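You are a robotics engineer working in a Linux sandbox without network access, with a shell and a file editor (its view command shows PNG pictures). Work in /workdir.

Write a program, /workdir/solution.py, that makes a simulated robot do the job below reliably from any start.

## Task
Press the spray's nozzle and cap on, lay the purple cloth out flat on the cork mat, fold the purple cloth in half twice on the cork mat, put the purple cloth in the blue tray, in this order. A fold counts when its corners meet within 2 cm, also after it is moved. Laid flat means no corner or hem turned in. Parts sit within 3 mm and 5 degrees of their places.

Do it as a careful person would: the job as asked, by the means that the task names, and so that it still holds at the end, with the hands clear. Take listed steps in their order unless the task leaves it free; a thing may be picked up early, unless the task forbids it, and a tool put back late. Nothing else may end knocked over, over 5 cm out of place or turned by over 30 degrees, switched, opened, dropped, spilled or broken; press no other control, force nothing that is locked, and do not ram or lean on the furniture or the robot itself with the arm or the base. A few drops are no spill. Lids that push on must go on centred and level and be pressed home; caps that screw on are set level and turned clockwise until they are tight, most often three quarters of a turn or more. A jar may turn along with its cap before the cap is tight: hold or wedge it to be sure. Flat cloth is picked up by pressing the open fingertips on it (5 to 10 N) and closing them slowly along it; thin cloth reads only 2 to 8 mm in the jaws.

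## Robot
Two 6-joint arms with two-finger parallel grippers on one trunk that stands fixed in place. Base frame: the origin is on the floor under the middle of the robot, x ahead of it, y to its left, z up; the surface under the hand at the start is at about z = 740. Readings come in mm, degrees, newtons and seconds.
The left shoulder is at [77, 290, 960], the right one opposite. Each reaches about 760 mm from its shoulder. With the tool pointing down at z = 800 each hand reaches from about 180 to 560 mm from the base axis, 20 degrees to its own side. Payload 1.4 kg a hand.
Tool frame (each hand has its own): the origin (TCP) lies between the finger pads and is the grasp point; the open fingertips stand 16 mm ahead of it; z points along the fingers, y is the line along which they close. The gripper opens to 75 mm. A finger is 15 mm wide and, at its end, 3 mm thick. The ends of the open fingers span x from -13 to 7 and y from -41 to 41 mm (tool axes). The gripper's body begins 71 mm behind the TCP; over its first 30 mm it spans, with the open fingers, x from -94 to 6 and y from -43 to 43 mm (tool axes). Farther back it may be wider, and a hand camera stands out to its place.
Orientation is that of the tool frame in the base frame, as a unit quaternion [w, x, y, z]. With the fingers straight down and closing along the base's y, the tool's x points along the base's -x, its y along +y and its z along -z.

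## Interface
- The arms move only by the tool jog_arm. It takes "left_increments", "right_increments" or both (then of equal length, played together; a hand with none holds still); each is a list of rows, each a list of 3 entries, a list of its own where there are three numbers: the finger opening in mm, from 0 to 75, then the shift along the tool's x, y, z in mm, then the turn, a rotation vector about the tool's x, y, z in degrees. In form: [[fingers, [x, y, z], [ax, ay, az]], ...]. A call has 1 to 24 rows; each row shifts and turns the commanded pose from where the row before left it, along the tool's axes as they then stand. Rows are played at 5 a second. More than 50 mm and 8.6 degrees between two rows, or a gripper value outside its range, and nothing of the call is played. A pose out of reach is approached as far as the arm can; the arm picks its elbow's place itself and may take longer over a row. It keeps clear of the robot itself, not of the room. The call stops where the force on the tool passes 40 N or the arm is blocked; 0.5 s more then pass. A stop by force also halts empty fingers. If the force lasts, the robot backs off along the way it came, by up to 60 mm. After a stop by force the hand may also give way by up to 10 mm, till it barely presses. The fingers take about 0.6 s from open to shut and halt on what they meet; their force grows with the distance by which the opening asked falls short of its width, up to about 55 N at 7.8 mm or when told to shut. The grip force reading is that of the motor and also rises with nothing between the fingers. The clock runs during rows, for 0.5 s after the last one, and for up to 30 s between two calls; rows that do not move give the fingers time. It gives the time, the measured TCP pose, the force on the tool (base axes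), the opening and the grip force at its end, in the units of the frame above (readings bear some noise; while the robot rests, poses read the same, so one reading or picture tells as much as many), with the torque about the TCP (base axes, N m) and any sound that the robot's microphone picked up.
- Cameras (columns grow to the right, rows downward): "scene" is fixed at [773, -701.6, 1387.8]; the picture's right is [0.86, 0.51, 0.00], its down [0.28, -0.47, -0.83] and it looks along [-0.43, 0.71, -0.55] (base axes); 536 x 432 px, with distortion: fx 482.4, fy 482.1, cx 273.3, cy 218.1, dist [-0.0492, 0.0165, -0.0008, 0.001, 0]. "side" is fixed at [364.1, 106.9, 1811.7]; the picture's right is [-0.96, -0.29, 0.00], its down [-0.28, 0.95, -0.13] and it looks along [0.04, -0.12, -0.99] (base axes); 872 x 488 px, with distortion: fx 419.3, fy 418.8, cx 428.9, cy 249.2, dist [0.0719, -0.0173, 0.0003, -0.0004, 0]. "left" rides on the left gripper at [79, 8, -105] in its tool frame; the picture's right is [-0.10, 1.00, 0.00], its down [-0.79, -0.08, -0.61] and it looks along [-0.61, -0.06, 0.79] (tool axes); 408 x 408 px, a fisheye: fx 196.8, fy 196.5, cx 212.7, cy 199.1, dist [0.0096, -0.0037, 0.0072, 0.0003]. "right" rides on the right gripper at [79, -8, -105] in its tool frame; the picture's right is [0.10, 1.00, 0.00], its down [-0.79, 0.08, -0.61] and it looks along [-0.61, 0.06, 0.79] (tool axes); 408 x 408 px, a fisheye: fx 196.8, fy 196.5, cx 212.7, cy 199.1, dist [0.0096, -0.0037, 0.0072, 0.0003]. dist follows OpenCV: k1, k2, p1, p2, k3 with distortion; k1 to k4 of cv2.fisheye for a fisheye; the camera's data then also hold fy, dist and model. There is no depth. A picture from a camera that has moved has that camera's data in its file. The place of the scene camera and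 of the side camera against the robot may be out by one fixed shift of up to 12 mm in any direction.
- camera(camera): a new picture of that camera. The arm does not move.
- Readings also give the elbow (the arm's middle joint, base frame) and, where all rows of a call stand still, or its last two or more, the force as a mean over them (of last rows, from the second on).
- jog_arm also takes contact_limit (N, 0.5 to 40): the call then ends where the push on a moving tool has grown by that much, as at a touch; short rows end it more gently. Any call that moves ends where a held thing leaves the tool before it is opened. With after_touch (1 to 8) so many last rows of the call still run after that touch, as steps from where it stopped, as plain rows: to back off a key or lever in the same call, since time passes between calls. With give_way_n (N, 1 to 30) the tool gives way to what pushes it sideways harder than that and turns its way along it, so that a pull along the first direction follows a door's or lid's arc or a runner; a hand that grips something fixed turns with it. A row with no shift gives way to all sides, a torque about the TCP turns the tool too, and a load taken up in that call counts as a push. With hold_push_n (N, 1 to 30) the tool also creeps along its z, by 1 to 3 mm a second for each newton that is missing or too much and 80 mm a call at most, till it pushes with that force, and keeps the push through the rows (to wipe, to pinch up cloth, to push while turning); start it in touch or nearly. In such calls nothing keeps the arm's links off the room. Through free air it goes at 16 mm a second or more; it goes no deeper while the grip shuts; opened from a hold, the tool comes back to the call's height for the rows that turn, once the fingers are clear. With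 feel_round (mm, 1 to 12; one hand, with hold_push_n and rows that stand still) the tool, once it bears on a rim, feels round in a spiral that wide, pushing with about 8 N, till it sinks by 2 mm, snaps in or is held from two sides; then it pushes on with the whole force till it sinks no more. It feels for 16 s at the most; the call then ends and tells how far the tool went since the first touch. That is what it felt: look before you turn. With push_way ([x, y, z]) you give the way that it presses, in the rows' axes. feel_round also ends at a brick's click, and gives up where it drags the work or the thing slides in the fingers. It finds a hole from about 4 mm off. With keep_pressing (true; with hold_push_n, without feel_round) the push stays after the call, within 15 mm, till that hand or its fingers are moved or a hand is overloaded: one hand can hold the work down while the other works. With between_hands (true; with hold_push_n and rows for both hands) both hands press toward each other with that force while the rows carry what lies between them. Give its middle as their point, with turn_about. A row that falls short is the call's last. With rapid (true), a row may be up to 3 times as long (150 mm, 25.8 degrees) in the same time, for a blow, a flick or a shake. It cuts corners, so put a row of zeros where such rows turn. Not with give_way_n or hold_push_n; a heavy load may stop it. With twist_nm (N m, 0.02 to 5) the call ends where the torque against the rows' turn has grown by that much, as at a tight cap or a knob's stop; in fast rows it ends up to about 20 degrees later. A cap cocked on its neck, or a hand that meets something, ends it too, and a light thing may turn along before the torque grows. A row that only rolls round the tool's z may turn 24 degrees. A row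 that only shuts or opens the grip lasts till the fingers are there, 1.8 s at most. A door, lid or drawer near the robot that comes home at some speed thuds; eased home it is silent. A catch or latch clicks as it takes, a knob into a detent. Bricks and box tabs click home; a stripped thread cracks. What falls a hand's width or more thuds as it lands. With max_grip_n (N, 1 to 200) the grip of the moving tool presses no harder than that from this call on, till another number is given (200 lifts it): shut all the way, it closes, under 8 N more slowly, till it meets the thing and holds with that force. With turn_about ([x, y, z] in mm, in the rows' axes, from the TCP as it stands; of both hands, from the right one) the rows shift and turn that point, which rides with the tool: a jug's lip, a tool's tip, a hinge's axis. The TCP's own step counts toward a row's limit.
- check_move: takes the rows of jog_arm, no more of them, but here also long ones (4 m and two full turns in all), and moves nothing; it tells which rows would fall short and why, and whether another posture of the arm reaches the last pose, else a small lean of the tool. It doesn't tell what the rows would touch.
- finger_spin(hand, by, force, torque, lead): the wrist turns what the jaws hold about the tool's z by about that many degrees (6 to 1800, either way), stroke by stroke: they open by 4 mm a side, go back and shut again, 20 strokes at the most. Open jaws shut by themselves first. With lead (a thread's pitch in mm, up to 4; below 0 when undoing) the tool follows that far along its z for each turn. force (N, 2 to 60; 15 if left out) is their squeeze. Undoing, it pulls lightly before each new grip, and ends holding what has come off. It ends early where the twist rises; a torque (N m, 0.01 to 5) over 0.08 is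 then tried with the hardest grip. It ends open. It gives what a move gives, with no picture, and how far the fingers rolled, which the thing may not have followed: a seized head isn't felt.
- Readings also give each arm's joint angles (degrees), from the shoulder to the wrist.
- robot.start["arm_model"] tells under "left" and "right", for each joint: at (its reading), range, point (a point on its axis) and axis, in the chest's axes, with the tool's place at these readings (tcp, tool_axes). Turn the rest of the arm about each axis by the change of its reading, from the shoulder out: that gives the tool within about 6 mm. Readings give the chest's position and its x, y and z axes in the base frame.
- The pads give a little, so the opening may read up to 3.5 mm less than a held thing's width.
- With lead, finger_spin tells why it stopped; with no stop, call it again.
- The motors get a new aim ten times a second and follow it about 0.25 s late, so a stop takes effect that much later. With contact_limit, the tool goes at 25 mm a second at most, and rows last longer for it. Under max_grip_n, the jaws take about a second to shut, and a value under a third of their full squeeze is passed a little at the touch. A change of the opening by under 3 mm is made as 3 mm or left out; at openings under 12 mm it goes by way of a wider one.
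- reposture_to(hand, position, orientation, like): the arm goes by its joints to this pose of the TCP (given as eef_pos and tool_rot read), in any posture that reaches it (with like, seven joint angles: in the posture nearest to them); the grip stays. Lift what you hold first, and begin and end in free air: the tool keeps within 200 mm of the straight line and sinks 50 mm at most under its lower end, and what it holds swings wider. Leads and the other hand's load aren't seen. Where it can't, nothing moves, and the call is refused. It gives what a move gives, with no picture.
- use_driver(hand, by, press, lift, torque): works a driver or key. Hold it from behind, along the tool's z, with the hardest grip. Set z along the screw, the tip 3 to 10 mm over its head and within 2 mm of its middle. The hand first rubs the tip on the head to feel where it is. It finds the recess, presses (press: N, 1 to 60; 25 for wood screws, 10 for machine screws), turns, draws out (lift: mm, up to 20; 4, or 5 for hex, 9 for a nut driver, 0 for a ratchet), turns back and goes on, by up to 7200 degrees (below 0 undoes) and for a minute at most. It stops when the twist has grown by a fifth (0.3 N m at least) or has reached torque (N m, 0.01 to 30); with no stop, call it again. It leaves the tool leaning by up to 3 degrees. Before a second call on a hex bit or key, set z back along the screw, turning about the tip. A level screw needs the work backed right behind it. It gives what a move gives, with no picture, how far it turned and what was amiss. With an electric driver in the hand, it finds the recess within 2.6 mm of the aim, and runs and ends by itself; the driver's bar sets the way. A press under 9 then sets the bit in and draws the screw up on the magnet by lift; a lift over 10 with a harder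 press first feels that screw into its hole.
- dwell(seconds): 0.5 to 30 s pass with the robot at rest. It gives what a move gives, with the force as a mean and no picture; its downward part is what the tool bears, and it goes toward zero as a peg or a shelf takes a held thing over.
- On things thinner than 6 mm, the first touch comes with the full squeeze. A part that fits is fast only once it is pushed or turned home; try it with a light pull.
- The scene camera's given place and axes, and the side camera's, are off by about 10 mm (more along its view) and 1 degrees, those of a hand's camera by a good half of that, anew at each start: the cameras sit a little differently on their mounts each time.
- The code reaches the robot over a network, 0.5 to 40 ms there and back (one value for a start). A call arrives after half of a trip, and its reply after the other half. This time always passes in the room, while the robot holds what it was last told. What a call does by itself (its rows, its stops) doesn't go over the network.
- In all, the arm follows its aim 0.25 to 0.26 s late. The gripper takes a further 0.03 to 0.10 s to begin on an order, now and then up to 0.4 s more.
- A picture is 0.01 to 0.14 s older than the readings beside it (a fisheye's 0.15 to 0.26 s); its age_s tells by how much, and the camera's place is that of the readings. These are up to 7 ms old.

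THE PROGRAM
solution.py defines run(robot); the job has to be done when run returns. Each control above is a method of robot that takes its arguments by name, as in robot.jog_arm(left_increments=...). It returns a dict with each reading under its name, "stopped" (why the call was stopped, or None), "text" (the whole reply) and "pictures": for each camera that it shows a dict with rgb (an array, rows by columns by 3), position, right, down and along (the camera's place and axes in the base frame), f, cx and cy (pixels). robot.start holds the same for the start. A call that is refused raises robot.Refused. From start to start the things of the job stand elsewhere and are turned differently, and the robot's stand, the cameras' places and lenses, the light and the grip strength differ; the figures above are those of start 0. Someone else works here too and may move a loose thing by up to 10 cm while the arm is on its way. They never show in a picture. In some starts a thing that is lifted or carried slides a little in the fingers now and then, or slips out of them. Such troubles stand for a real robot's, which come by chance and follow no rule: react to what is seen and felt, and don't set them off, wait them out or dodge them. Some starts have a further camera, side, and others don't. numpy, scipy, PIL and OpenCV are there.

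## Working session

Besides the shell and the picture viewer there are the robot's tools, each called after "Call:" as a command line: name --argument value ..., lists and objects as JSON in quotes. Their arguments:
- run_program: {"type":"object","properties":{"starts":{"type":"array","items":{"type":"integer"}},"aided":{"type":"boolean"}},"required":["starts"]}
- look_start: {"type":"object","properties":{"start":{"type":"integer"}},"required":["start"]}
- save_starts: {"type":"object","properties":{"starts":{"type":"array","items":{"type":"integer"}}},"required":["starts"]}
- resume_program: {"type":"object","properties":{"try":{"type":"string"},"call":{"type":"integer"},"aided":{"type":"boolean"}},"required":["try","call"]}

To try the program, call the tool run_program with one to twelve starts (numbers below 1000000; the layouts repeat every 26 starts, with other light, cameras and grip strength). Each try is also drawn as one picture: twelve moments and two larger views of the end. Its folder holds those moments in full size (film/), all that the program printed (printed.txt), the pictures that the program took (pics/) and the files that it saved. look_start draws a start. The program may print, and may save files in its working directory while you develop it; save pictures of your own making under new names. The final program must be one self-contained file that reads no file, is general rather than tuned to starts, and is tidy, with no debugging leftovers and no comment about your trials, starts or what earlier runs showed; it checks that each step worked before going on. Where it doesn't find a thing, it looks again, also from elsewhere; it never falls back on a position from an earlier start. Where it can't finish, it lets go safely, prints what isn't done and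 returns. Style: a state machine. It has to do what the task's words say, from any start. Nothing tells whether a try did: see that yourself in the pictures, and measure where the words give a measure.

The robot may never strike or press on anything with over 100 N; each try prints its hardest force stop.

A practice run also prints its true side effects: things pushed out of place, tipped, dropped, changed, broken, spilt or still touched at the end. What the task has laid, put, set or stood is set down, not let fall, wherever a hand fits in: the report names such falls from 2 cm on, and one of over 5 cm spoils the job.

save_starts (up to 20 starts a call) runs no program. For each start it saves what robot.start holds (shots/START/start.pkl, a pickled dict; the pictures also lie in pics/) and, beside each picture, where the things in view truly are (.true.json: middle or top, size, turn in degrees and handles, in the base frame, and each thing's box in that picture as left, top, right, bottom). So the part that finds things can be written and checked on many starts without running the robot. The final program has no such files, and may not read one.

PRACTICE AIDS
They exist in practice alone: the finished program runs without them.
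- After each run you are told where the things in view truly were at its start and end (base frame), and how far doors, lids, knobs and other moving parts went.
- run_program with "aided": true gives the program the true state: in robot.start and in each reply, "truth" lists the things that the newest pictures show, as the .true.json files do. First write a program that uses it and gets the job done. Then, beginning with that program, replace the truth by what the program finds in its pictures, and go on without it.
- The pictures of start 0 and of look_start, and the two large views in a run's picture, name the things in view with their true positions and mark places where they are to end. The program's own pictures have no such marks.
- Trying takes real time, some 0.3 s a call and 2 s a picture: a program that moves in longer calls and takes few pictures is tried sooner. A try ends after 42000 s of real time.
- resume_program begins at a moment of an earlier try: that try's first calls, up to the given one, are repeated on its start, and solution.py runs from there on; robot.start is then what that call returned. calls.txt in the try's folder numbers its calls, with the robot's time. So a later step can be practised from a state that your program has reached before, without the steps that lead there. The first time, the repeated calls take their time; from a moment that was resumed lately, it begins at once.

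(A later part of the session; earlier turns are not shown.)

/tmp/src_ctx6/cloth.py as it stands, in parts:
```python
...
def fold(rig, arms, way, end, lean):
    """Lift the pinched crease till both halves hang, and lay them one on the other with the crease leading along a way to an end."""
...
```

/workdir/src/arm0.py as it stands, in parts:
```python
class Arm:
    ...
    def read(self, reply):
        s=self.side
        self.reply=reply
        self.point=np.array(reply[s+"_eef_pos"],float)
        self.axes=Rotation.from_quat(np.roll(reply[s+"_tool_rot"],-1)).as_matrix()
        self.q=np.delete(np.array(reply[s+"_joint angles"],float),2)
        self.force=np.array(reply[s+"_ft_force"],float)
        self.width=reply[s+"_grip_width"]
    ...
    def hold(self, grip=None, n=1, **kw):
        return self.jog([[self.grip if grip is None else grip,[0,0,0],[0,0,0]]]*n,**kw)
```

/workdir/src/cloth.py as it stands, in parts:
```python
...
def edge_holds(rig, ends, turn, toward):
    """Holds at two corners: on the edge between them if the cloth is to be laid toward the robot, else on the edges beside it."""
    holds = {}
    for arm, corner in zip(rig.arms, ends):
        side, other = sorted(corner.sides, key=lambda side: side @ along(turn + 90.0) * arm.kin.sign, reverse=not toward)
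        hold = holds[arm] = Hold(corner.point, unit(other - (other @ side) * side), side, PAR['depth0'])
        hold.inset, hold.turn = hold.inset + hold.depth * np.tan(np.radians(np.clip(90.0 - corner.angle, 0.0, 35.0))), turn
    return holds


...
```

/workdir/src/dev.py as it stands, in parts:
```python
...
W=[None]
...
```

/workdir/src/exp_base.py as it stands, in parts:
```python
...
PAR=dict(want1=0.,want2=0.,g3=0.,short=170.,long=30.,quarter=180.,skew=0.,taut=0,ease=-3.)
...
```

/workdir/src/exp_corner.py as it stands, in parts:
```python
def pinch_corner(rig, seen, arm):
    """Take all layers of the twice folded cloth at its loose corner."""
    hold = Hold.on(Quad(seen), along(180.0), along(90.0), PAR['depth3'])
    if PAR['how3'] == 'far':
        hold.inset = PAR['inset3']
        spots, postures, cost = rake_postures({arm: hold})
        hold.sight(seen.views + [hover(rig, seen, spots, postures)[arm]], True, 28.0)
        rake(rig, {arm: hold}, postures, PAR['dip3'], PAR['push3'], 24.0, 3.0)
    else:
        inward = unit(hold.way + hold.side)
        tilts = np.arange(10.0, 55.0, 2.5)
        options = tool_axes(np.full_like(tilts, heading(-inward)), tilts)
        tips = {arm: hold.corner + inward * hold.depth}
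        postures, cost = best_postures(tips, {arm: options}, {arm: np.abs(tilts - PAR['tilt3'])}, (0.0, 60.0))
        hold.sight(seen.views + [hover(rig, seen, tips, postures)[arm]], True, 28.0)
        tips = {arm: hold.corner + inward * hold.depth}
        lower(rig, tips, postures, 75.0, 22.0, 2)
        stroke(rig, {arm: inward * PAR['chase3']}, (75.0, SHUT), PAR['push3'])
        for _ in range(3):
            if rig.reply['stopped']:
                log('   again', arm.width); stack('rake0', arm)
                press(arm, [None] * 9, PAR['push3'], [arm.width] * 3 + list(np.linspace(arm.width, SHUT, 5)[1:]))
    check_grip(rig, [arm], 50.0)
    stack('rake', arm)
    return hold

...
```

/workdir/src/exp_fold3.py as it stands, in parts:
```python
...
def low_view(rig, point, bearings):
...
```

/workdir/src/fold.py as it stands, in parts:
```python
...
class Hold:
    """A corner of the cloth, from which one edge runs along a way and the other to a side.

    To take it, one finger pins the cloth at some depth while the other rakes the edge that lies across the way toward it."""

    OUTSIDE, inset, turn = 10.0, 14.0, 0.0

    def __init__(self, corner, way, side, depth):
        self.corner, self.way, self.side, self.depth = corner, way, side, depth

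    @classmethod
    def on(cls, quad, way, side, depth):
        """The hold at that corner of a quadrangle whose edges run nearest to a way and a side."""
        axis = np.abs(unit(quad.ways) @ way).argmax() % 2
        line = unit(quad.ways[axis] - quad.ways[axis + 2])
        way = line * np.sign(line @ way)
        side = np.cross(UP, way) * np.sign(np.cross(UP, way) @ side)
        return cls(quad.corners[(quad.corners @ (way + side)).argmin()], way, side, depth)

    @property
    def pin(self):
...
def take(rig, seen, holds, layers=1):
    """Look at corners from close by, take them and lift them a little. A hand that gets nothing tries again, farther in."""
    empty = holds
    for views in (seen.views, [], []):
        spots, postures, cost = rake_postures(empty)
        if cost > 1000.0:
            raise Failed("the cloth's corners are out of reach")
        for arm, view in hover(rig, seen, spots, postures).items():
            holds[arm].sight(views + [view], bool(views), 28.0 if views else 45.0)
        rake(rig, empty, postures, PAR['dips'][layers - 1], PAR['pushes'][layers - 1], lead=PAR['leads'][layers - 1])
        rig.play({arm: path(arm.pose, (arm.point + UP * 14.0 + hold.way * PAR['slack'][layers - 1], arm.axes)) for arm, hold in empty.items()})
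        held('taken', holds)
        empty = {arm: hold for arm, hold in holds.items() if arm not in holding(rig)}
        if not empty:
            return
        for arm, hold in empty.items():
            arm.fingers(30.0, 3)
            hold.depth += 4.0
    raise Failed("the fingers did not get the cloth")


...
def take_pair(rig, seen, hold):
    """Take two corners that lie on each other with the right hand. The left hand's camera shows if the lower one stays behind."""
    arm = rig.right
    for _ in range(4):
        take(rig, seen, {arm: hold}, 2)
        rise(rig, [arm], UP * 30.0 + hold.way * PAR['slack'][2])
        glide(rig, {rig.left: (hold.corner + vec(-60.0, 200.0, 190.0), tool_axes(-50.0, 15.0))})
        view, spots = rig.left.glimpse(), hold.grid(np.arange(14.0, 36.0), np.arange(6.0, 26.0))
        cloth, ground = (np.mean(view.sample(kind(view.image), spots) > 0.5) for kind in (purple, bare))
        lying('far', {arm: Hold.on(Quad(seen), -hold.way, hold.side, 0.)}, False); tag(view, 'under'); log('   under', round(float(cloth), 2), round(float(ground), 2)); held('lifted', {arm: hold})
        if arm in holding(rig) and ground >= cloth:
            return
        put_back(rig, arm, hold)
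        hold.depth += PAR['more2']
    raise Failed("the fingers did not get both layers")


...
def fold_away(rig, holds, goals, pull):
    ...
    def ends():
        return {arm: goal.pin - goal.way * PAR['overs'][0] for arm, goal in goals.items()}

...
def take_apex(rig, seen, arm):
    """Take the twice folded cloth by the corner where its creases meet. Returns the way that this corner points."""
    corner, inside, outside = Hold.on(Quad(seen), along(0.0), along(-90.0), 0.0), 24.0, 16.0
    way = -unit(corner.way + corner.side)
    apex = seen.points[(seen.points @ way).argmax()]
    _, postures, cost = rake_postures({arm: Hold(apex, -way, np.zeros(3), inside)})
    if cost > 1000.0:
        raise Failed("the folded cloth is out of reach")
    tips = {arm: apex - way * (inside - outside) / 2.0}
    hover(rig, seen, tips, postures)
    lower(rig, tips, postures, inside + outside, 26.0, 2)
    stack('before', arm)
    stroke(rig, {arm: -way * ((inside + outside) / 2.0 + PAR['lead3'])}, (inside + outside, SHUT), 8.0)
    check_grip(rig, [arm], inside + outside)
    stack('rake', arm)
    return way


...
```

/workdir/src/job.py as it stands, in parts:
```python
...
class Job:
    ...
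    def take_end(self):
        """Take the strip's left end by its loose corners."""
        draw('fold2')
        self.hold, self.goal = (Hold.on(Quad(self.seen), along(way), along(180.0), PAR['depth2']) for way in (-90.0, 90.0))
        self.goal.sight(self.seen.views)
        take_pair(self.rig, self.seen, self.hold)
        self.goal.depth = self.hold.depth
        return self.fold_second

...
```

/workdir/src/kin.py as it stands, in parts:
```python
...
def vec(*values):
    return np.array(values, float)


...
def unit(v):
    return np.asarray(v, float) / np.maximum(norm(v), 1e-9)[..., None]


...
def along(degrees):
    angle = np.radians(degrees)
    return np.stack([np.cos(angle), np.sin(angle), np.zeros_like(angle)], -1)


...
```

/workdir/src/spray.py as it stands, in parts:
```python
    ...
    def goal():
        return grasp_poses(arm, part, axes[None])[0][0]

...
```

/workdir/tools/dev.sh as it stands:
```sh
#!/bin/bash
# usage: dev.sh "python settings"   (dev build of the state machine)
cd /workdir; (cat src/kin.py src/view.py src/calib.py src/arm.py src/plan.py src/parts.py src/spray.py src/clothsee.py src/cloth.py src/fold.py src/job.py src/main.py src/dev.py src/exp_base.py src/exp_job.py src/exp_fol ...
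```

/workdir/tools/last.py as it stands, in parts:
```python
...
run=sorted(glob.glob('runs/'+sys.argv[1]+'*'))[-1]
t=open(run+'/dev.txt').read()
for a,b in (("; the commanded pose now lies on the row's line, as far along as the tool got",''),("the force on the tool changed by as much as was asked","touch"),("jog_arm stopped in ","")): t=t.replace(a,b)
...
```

View /workdir/view/a.png

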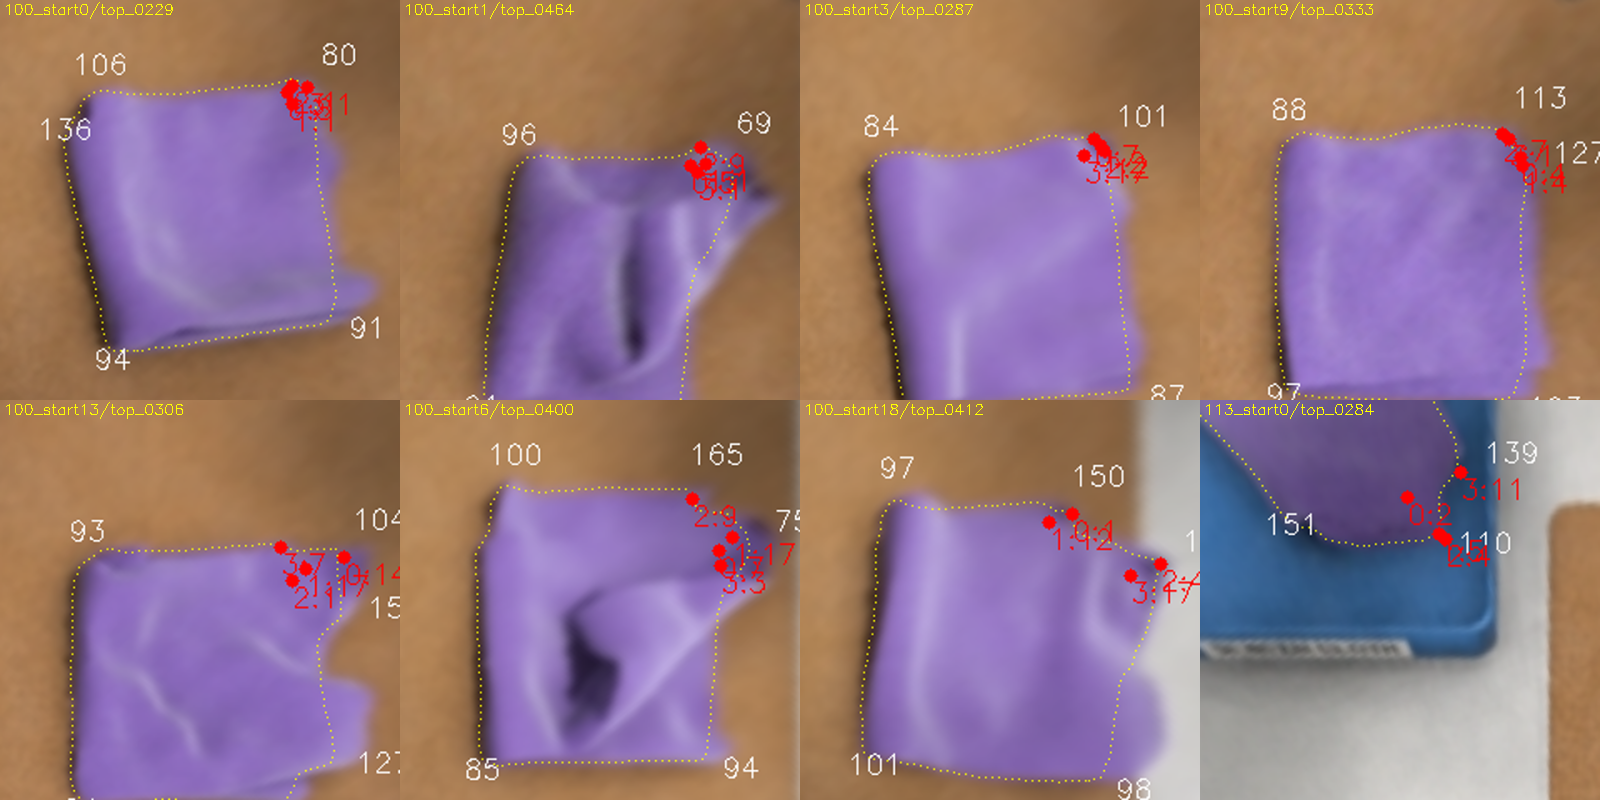

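```bash
cd /workdir && grep -H -E "TRUE fold2|DRAW fold2| lean " runs/100_*/dev.txt | sed 's/runs\///; s/\/dev.txt//' | cut -c1-120; grep -A16 "DRAW fold2" runs/100_start1/dev.txt | cut -c1-170 | tail -14; grep -E "QUAD fold1|TRUE fold1" runs/100_start{0,1,3,6,9,13,18}/dev.txt | cut -c6-150
```

```text
100_start0:[191] DRAW fold2 {'lean2': 15.0}
100_start0:[207]    lean 10.0
100_start0:[229]    TRUE fold2 0.26 top 775.0 sides [10. 11.  9. 14.] z [8. 1. 1. 1.]
100_start1:[406] DRAW fold2 {'lean2': 40.0}
100_start1:[442]    lean 0.0
100_start1:[464]    TRUE fold2 0.22 top 793.0 sides [10. 13. 17.  7.] z [5. 1. 9. 1.]
100_start13:[248] DRAW fold2 {'lean2': 15.0}
100_start13:[284]    lean 15.0
100_start13:[306]    TRUE fold2 0.27 top 772.0 sides [24. 20. 22. 39.] z [14. 17.  1.  7.]
100_start16:[507] DRAW fold2 {'lean2': 15.0}
100_start16:[523]    lean 5.0
100_start18:[374] DRAW fold2 {'lean2': 15.0}
100_start18:[390]    lean 15.0
100_start18:[412]    TRUE fold2 0.29 top 771.0 sides [18. 73. 23. 54.] z [ 1. 12.  4. 17.]
100_start23:[235] DRAW fold2 {'lean2': 15.0}
100_start23:[493] DRAW fold2 {'lean2': 15.0}
100_start23:[529]    lean 15.0
100_start3:[249] DRAW fold2 {'lean2': 40.0}
100_start3:[265]    lean 40.0
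100_start3:[287]    TRUE fold2 0.25 top 769.0 sides [ 8.  4. 19. 15.] z [ 7.  2.  2. 17.]
100_start6:[302] DRAW fold2 {'lean2': 15.0}
100_start6:[378]    lean 15.0
100_start6:[400]    TRUE fold2 0.28 top 784.0 sides [15. 33. 43. 10.] z [ 7. 17.  9.  3.]
100_start9:[295] DRAW fold2 {'lean2': 40.0}
100_start9:[311]    lean 40.0
100_start9:[333]    TRUE fold2 0.27 top 758.0 sides [ 5. 23.  8. 13.] z [4. 4. 7. 1.]
[410]    corner [3,0] 1:[11,13,12] 2:[2,5,5]
[414]    rake [('r', 20.0, (-1, 38), '[-3,4,0]', 1.9, 6)]
[416]     taken r w1.9 (0, 39, -1) 1:[-2,-3,7] 2:[-16,-13,-2]
[421]     far r w1.9 (-1, 39, -1) 0:[8,6,18] 3:[4,7,1]
[421]    under 1.0 0.0
[422]     lifted r w1.9 (-1, 39, -1) 1:[-1,-3,7] 2:[-36,-11,-33]
[426]     put r w24.0 (-1, 39, -1) 1:[18,3,13] 2:[5,-3,7]
[430]    hover right (-1, 35) 0.0
[430]    corner [0,0] 1:[17,2,13] 2:[5,-3,7]
[434]    rake [('r', 22.0, (-1, 35), '[-1,1,0]', 2.4, 5)]
[436]     taken r w2.4 (0, 36, -1) 1:[8,-10,10] 2:[-9,-17,-3]
[441]     far r w2.4 (0, 36, -2) 0:[11,6,17] 3:[8,7,1]
[441]    under 0.0 1.0
[442]     lifted r w2.4 (0, 36, -2) 1:[7,-8,6] 2:[3,-16,-8]
100_start0/dev.txt:[190]    QUAD fold1 area 0.49 sides [149.7 289.1 145.1 300.8] gaps [5.8 7.9 8.5 3.1] wob 6.0
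100_start0/dev.txt:[190]    TRUE fold1 0.5 top 759.0 sides [288.   8. 276.  16.] z [ 5.  1.  1. 14.]
100_start1/dev.txt:[405]    QUAD fold1 area 0.5 sides [149.4 294.5 148.6 298.3] gaps [5.2 6.8 4.9 4.9] wob 4.7
100_start1/dev.txt:[405]    TRUE fold1 0.5 top 761.0 sides [275.  14. 288.  17.] z [18. 12.  5.  1.]
100_start3/dev.txt:[248]    QUAD fold1 area 0.49 sides [145.6 289.1 149.4 296.9] gaps [3.5 3.2 7.5 7.1] wob 5.4
100_start3/dev.txt:[248]    TRUE fold1 0.5 top 756.0 sides [276.   8. 287.  14.] z [ 9. 13.  8.  1.]
100_start6/dev.txt:[301]    QUAD fold1 area 0.51 sides [157.2 295.3 146.6 299.9] gaps [ 9.1 11.5  6.2  5.3] wob 8.2
100_start6/dev.txt:[301]    TRUE fold1 0.51 top 764.0 sides [ 12. 286.  19. 292.] z [ 1.  1. 16.  2.]
100_start6/dev.txt:[529]    QUAD fold1 area 0.5 sides [159.5 286.8 145.  301.7] gaps [12.6  9.2  0.3  6.7] wob 9.1
100_start6/dev.txt:[529]    TRUE fold1 0.51 top 765.0 sides [ 33. 285.  13. 278.] z [1. 8. 1. 9.]
100_start9/dev.txt:[294]    QUAD fold1 area 0.49 sides [146.8 291.5 147.  298.4] gaps [6.9 2.7 2.3 4.4] wob 5.3
100_start9/dev.txt:[294]    TRUE fold1 0.5 top 763.0 sides [  7. 290.  15. 273.] z [ 4.  5.  9. 11.]
100_start13/dev.txt:[247]    QUAD fold1 area 0.49 sides [151.  291.5 145.2 299.6] gaps [4.1 5.1 3.1 6.3] wob 4.8
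100_start13/dev.txt:[247]    TRUE fold1 0.5 top 764.0 sides [ 14. 290.  16. 286.] z [13.  1.  1. 10.]
100_start18/dev.txt:[373]    QUAD fold1 area 0.5 sides [144.8 297.4 150.5 297.9] gaps [8.1 5.  4.1 6.6] wob 6.4
100_start18/dev.txt:[373]    TRUE fold1 0.51 top 757.0 sides [ 19. 281.  10. 294.] z [ 1. 13. 11.  1.]
```

```bash
cd /workdir && python3 - <<'E'
p='src/fold.py'; s=open(p).read()
s=s.replace('''    OUTSIDE, inset, turn = 10.0, 14.0, 0.0

    def __init__(self, corner, way, side, depth):
        self.corner, self.way, self.side, self.depth = corner, way, side, depth

    @classmethod
    def on(cls, quad, way, side, depth):
''','''    OUTSIDE = 10.0

    def __init__(self, corner, way, side, depth, inset=14.0, turn=0.0):
        self.corner, self.way, self.side = corner, way, side
        self.depth, self.inset, self.turn = depth, inset, turn

    @classmethod
    def on(cls, quad, way, side, *place):
''').replace('''argmin()], way, side, depth)''','''argmin()], way, side, *place)''')
s=s.replace('''    To take it, one finger pins the cloth at some depth while the other rakes the edge that lies across the way toward it."""''','''    To take it, one finger pins the cloth at a depth and an inset while the other rakes the edge that lies across the way toward it.
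    The hand's yaw is chosen so that it can afterwards come back by a turn."""''')
s=s.replace("Hold(apex, -way, np.zeros(3), inside)","Hold(apex, -way, corner.side, inside, 0.0, 70.0)")
s=s.replace('''goal.pin - goal.way * PAR['overs'][0] for arm, goal''','''goal.pin - goal.way * PAR['overs'][0] - goal.side * PAR['out1'] * (arm is rig.left) for arm, goal''')
s=s.replace('''    for _ in range(4):
        take(rig, seen, {arm: hold}, 2)''','''    for _ in range(3):
        take(rig, seen, {arm: hold}, 2)''')
s=s.replace("PAR['dips'][layers - 1]","(1.3, PAR['dip2'])[layers - 1]")
open(p,'w').write(s)
p='src/cloth.py'; s=open(p).read()
s=s.replace('''        hold = holds[arm] = Hold(corner.point, unit(other - (other @ side) * side), side, PAR['depth0'])
        hold.inset, hold.turn = hold.inset + hold.depth * np.tan(np.radians(np.clip(90.0 - corner.angle, 0.0, 35.0))), turn
''','''        inset = 14.0 + PAR['depth0'] * np.tan(np.radians(np.clip(90.0 - corner.angle, 0.0, 35.0)))
        holds[arm] = Hold(corner.point, unit(other - (other @ side) * side), side, PAR['depth0'], inset, turn)
''')
open(p,'w').write(s)
p='src/job.py'; s=open(p).read()
s=s.replace("along(180.0), PAR['depth2']) for way","along(180.0), PAR['depth2'], PAR['inset2']) for way")
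open(p,'w').write(s)
E
cat >> src/exp_fold3.py <<'E'
PAR.update(out1=8.,dip2=1.6,inset2=20.,overs=(2.5,8.),out2=1.)
def closeups(q,tag):
    if not globals().get('CLOSE') or tag!='fold2' or q.sides.max()>200: return
    p=q.corners[(q.corners@vec(1,-1,0)).argmax()]
    try: v=low_view(W[0].rig,p,(45.,))
    except Failed as x: v=None
    if v is not None: v.tag='low'; v.mount=(q.corners,p)
E
echo "LOOP=1;SPY=1;CLOSE=1;TMAX=1000;CHECK=('fold_first','take_end','stow_cloth');PAR.update(short=190,quarter=220);DRAW=dict(fold2=dict(dip2=[1.6,2.6]))" > /tmp/fl
tools/dev.sh "$(cat /tmp/fl)"; tools/py tools/force.py 0,9 stow_cloth quarter 2>&1 | cut -c1-100 | grep -v turns;  tools/py tools/force.py 4 take_end,fold_second stripy 2>&1 | cut -c1-150 | tail -12; tools/py tools/force.py 4 fold_first flat 2>&1 | cut -c1-150 | tail -5;  tools/py tools/force.py 4 spread_cloth flat 2>&1 | cut -c1-150 | tail -3; cat src/spray.py
```

```text
===== 0 [438. -20. 743.]
    before (44, 12, 0) 
    rake (44, 12, 0) 
    tow (-31, 12, 0) 0
    tow (-44, 30, 7) 9
    tow (-31, 27, 19) 24
    free (-31, 27, 19) 
>> stow_cloth -> check_tray cpu 3.6
===== 9 [538. -70. 743.]
    before (44, 13, 0) 
    rake (44, 13, 0) 
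    tow (-43, 24, 0) 0
    tow (-38, 56, 5) 9
    tow (-43, 35, 28) 30
    free (-43, 35, 28) 
>> stow_cloth -> check_tray cpu 3.0
    lifted (2, 33, -2) 108
>> take_end -> fold_second cpu 0.6
   lean 0.0
    arc (-19, 23, 0) 0
    arc (-44, 18, 0) 0
    arc (-44, 18, 0) 0
    arc (-34, 18, 0) 0
    arc (-21, 18, 0) 0
    arc (0, 18, 0) 0
    down (0, 18, 0)
    laid (0, 18, 0)
>> fold_second -> check_second cpu 0.2
   corner [2,-8] 
   corner [4,4] 
    down (-84, 22, -15) (77, 7, -7)
    laid (-90, 22, 0) (77, 7, -7)
>> fold_first -> check_first cpu 3.2
   tension 0.0 335 335
   laid -1.0 2.1 263.4 332.4 [((-91, 12), (-91, 12, 1), (-90, 10)), ((88, 12), (88, 12, -1), (90, 10))] 12
>> spread_cloth -> look_at_cloth cpu 6.4


# ---------------------------------------------------------------- handling the spray's parts

HOLD = vec(2.0, 0.0, 9.0)
FINE_YAWS, FINE_TILTS = (grid.ravel() for grid in np.meshgrid(np.arange(-180.0, 180.0, 5.0), np.arange(-50.0, 58.0, 2.5)))
FINE = tool_axes(FINE_YAWS, FINE_TILTS)


def outward(arm, point):
    return heading(point - arm.kin.base)


def clash(posts, points, clear):
    """Whether points come near a post."""
    hit = np.zeros(points.shape[:-1], bool)
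    for place, radius, top in posts.values():
        hit |= (norm((points - place)[..., :2]) < radius + clear) & (points[..., 2] < top + 3.0)
    return hit


def peek(arm, point, yaw, distance=170.0):
    """A close view of a point, as near as may be along a heading, past the bottle."""
    origin = arm.model.camera_mount()[0]
    options = []
    for more in (0.0, 50.0, 110.0, 180.0):
        points = point - POSTURES @ (origin + (distance + more) * vec(-0.36, 0.0, 0.93))
        cost = np.abs(wrap(YAWS - yaw)) + np.abs(TILTS - 25.0) + 0.25 * more + strain(arm, points, POSTURES, (0.0, -25.0))
        sight = point + (points + POSTURES @ origin - point) * np.linspace(0.1, 0.9, 9)[:, None, None]
        for place, radius, top in arm.rig.posts.values():
            if norm((place - point)[:2]) > radius:
                cost += 150.0 * ((norm((sight - place)[..., :2]) < radius + 16.0) & (sight[..., 2] < top + 10.0)).any(0)
        cost += 1000.0 * ((points[:, 2] - lowest_tip(POSTURES) < 820.0) | clash(arm.rig.posts, points - UP * 50.0, 35.0))
        options.append((cost.min(), points[cost.argmin()], POSTURES[cost.argmin()]))
    cost, *pose = min(options, key=lambda option: option[0])
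    if cost > 1000.0:
        raise Failed("the hand cannot get a close view")
    glide(arm.rig, {arm: pose})
    return arm.look()


def close_in(arm, part, goal, axes, opening=None):
    """Come straight down to a pose that goes with a part, placing the part against the hand on the way."""
    glide(arm.rig, {arm: (goal() + UP * 70.0, axes)}, None if opening is None else {arm: [opening]})
    for height in (70.0, 30.0, 0.0):
        if height < 70.0:
            arm.move(goal() + UP * height, axes, step=15.0)
        view = arm.look()
        view.origin, view.axes = arm.model.camera(arm.q)
        steep = unit(view.origin - part.centre)[2] > 0.55 or height == 70.0
        part.fit([view], (2.5, 1.0, 0.3, 0.1), np.eye(3)[:2] if steep else [axes[:, 1], UP])
        log('      close', part.name, part.centre, round(part.agreement(view), 2), steep)
        if part.agreement(view) < part.least:
            raise Failed(f"the {part.name} is not where it was seen")
    return view


def across_sight(arm, part, view):
    """Two directions across a view's line of sight to a part."""
    return [arm.axes[:, 1], np.cross(arm.axes[:, 1], unit(part.centre - view.origin))]


def grasp_poses(arm, part, axes):
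    """Poses that straddle a part, and what each costs. At the end of the arm's reach they take its near end."""
    tip = at_height(part.centre, part.centre[2] - part.height + (part.hold if part.upright else 3.0))
    others = {name: post for name, post in arm.rig.posts.items() if name != part.name}
    middle = tip_pose(tip, axes, HOLD)[0]
    points = np.array([middle, middle + 2.0 * UP - along(outward(arm, tip)) * (3.0 if part.upright else 0.3 * part.length)])
    cost = strain(arm, points, np.array([axes, axes]), (0.0, 30.0), -2.0, others) + [[0.0], [120.0]]
    cost += 3.0 * np.maximum(np.degrees(np.arcsin(axes[:, 2, 0])) - 30.0, 0.0)
    for side in (-1.0, 1.0):
        for spot in (vec(3.0, side * (part.radius + 10.0), 14.0), vec(-3.0, side * (part.radius + 14.0), -5.0)):
            cost += 300.0 * clash(others, points + axes @ spot, 8.0)
    return points[cost.argmin(0), np.arange(len(axes))], cost.min(0)


def grasp(arm, part, axes):
    """Close the fingers on a part and lift it. The arm then knows the part's place in the tool's frame."""
    def goal():
        return grasp_poses(arm, part, axes[None])[0][0]

    endwise = abs(part.axis @ axes[:, 1])
    opening = 2.0 * part.radius + 16.0 + (part.length - part.radius) * endwise
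    close_in(arm, part, lambda: goal() + UP * (part.height + 14.0), axes, opening)
    del arm.rig.posts[part.name]
    height = arm.sink(goal(), axes, 4.0, 3.0)[1]
    view = arm.glimpse()
    part.fit([view], (0.4, 0.1), across_sight(arm, part, view))
    log('   grasp', part.centre, round(part.agreement(view), 2), arm.point - goal())
    if height > goal()[2] + 7.0 or part.agreement(view) < 0.25:
        raise Failed(f"the fingers did not come down round the {part.name}")
    arm.fingers(0.0, 4, max_grip_n=part.grip)
    view = arm.glimpse()
    if abs(arm.width + 1.5 - (part.length if endwise > 0.7 else 2.0 * part.radius)) > 4.0:
        raise Failed(f"the fingers missed the {part.name}")
    part.centre = part.centre + ((arm.point - part.centre) @ arm.axes[:, 1]) * arm.axes[:, 1]
    part.fit([view], (0.3, 0.1), across_sight(arm, part, view)[1:])
    arm.held = type(part)(arm.axes.T @ (part.centre - arm.point), arm.axes.T @ part.axis)
    arm.held.clear = part.agreement(view)
    log('   closed', arm.width, round(part.agreement(view), 2), arm.held.centre)
    arm.shift(UP * 60.0, step=15.0)


def follow_slide(arm, view):
    """Note how far the held part has slid down in the fingers. Returns whether it still sits straight in them."""
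    held = arm.held
    if arm.width < 2.0 * held.radius - 5.0:
        arm.held = None
        raise Failed(f"the {held.name} slipped out of the fingers")
    part = type(held)(arm.point + arm.axes @ held.centre, arm.axes @ held.axis).fit([view], (1.5, 0.5, 0.1), [UP])
    log('      slid', arm.axes.T @ (part.centre - arm.point) - held.centre, round(part.agreement(view), 2))
    held.centre = arm.axes.T @ (part.centre - arm.point)
    return part.agreement(view) > 0.6 * held.clear


def free_spot(rig, part):
    """A handy spot for a part on the mat's right half, clear of the other parts."""
    others = {name: post for name, post in rig.posts.items() if name != part.name}
    spots = rig.mat.centre + np.array([(x, y, 0.0) for x in np.arange(-140.0, 141.0, 20.0) for y in np.arange(-150.0, 1.0, 25.0)])
    return spots[(norm(spots[:, :2] - [390.0, -160.0]) + 500.0 * clash(others, spots, 110.0)
                  + 500.0 * clash(others, spots, 50.0)).argmin()]


def set_down(arm, spot, axes):
    """Put the held part on a spot of the bench and draw the hand up."""
    height = type(arm.held)(spot, axes @ arm.held.axis).height
    over_bottle(arm, spot)
    glide(arm.rig, {arm: (spot + UP * (height + 45.0) - axes @ arm.held.centre, axes)})
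    follow_slide(arm, arm.glimpse())
    goal = spot + UP * height - axes @ arm.held.centre
    arm.move(goal + UP * 14.0, axes, step=12.0)
    arm.sink(goal - UP * 8.0, axes, 3.0, 2.0)
    let_go(arm)


def put_aside(arm):
    """Stand the held part on a free spot, the same way up as it is held. Returns the spot."""
    spot, turns = free_spot(arm.rig, arm.held), np.arange(-180.0, 180.0, 10.0)
    axes = rot(2, turns) @ arm.axes
    points = spot + UP * arm.held.length / 2 - axes @ arm.held.centre
    set_down(arm, spot, axes[(strain(arm, points, axes, (0.0, 50.0)) + 0.1 * np.abs(turns)).argmin()])
    return spot


def let_go(arm):
    arm.play([arm.pose] * 3, np.linspace(arm.width, min(arm.width + 20.0, OPEN), 4)[1:])
    arm.held = None
    arm.shift(UP * 50.0, step=12.0)


def turn_over(arm, part):
    """Take a part to a free spot and stand it on its open end, or else lay it so that it can be stood up next."""
    spot = free_spot(arm.rig, part)
    points, costs = grasp_poses(arm, part, FINE)
    askew = np.degrees(np.arcsin(np.abs(FINE[:, :, 1] @ part.axis).clip(0.0, 1.0)))
    costs = costs + np.minimum(askew, 110.0 - askew) * 4.0
    point = spot + UP * (part.length / 2 + 2.0)
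    places = strain(arm, np.tile(point, (len(FINE), 1)), FINE, (0.0, 50.0))
    picks, puts = np.argsort(costs)[:300], np.flatnonzero(places < 1000.0)
    after = np.einsum("pij,gj->gpi", FINE[puts], part.axis @ FINE[picks])
    standing = np.degrees(np.arccos(np.clip(-after[..., 2], -1.0, 1.0))) * 15.0 + 2000.0 * (askew[picks, None] > 8.0)
    lying = 400.0 + np.abs(after[..., 2]) * 2000.0 + np.abs(wrap(heading(after) - outward(arm, spot)))
    total = costs[picks, None] + places[puts] + np.minimum(standing, lying)
    pick, put = np.unravel_index(total.argmin(), total.shape)
    log('   turn', part.name, yt(FINE[picks[pick]]), yt(FINE[puts[put]]), total.min(), costs[picks[pick]], after[pick, put])
    if costs[picks[pick]] > 1000.0:
        raise Failed(f"the {part.name} is out of reach")
    grasp(arm, part, FINE[picks[pick]])
    set_down(arm, spot, FINE[puts[put]])
    return type(part)(spot + UP * 15.0, after[pick, put])


def over_bottle(arm, goal):
    """Lift the hand over the bottle's height if the bottle is near its way."""
    way = arm.point + np.linspace(0.0, 1.0, 20)[:, None] * at_height(goal - arm.point, 0.0)
    if clash(arm.rig.posts, way - UP * 50.0, 70.0).any():
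        arm.move(at_height(arm.aimed[0], 925.0), step=20.0)


def pressing_costs(arm, bottle, height, axes):
    """Costs of postures for pushing down on the bottle with the fingertips at a height over its foot.

    The push should pass near the wrist's soft joints, the elbow be well bent and the camera see the label."""
    points = tip_pose(bottle.foot + UP * height, axes, HOLD)[0]
    cost = strain(arm, points, axes, (0.0, 45.0), posts={"bottle": (bottle.centre, 22.0, bottle.foot[2] + 90.0)})
    _, _, wrist, hand = arm.kin.chain(arm.kin.inverse(points, axes))[:4]
    out = along(outward(arm, hand))
    cost += 0.5 * np.hypot(((points - wrist) * out).sum(-1), ((points - hand) * np.cross(UP, out)).sum(-1))
    cost += 2.0 * np.maximum(50.0 - arm.model.joints(points + UP * 25.0, axes)[:, 2], 0.0)
    cost += 2.0 * np.maximum(np.abs(wrap(heading(axes[:, :, 0]) - heading(bottle.front))) - 115.0, 0.0)
    return cost + 1000.0 * (axes[:, 2, 0] > 0.0)


def push_on(arm, bottle):
    """Centre the held part over the bottle and push it home, trying spots round about. Returns whether it went on."""
    def over(height):
        return bottle.foot + UP * (height + held.length / 2) - axes @ held.centre

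    held = arm.held
    upright = np.abs(FINE @ held.axis + UP).max(1)
    axes = FINE[(pressing_costs(arm, bottle, held.seat + held.hold, FINE) + 3000.0 * upright).argmin()]
    axes = from_rotvec(np.degrees(np.cross(UP, axes @ held.axis))) @ axes
    log('   push', yt(axes), heading(bottle.front))
    over_bottle(arm, bottle.centre)
    view = close_in(arm, bottle, lambda: over(held.entry + 18.0), axes)
    ahead, clear, way = unit(np.cross(axes[:, 1], UP)), bottle.agreement(view), 0.0
    for nudge in (0.0, 2.0, 3.5, -1.8, -3.5, 1.0):
        if not follow_slide(arm, view):
            return False
        goal = over(held.seat - 6.0) + ahead * nudge * way
        misalign(arm, held, bottle)
        _, touch, snapped = arm.sink(goal, axes, 3.5, 2.5)
        log('   touched', touch - over(held.entry)[2])
        # A touch that comes early means that the bottle is nearer to the camera than it seemed.
        way = way or np.sign(over(held.entry + 1.5)[2] - touch)
        if not snapped:
            push, height, snapped = arm.sink(goal, axes, 18.0, 2.0, onward=True)
        if not snapped and push > 14.0 and height < max(touch - 1.5, over(held.guided)[2]):
            push, height, snapped = arm.sink(goal, axes, 29.0, 2.0, onward=True)
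        log('   pushed', nudge * way, arm.force[2], arm.point[2] - touch, arm.point[2] - over(held.seat)[2], snapped)
        st('pushed', held.name, 'bottle')
        if snapped:
            return True
        arm.play([arm.pose])
        arm.shift(UP * 16.0, step=6.0)
        if Bottle(bottle.centre + UP * 6.0).fit([arm.glimpse()], (2.5, 0.8), [UP]).centre[2] > bottle.centre[2] + 7.0:
            log('   hangs')
            arm.sink(goal, axes, 30.0, 2.0)
            return True
        arm.move(over(held.entry + 24.0), axes, step=8.0)
        arm.sink(over(held.entry + 16.0), axes, 4.0, 3.0)
        view = arm.glimpse()
        if bottle.fit([view], (1.0, 0.3, 0.1)).agreement(view) < 0.5 * clear:
            raise Failed("the bottle has moved")
    return False


def press_home(arm, bottle, kind):
    """Press on a part that sits too high on the bottle with the shut fingertips."""
    def over(height):
        return tip_pose(bottle.foot + UP * (height + kind.length), axes, vec(4.0, 0.0, 15.0))[0]

    axes = FINE[pressing_costs(arm, bottle, kind.seat + kind.length, FINE).argmin()]
    close_in(arm, bottle, lambda: over(kind.entry + 16.0), axes, 0.0)
    arm.sink(over(kind.seat - 6.0), axes, 32.0, 2.0)
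    arm.play([arm.pose])
    arm.shift(UP * 50.0, step=12.0)
```

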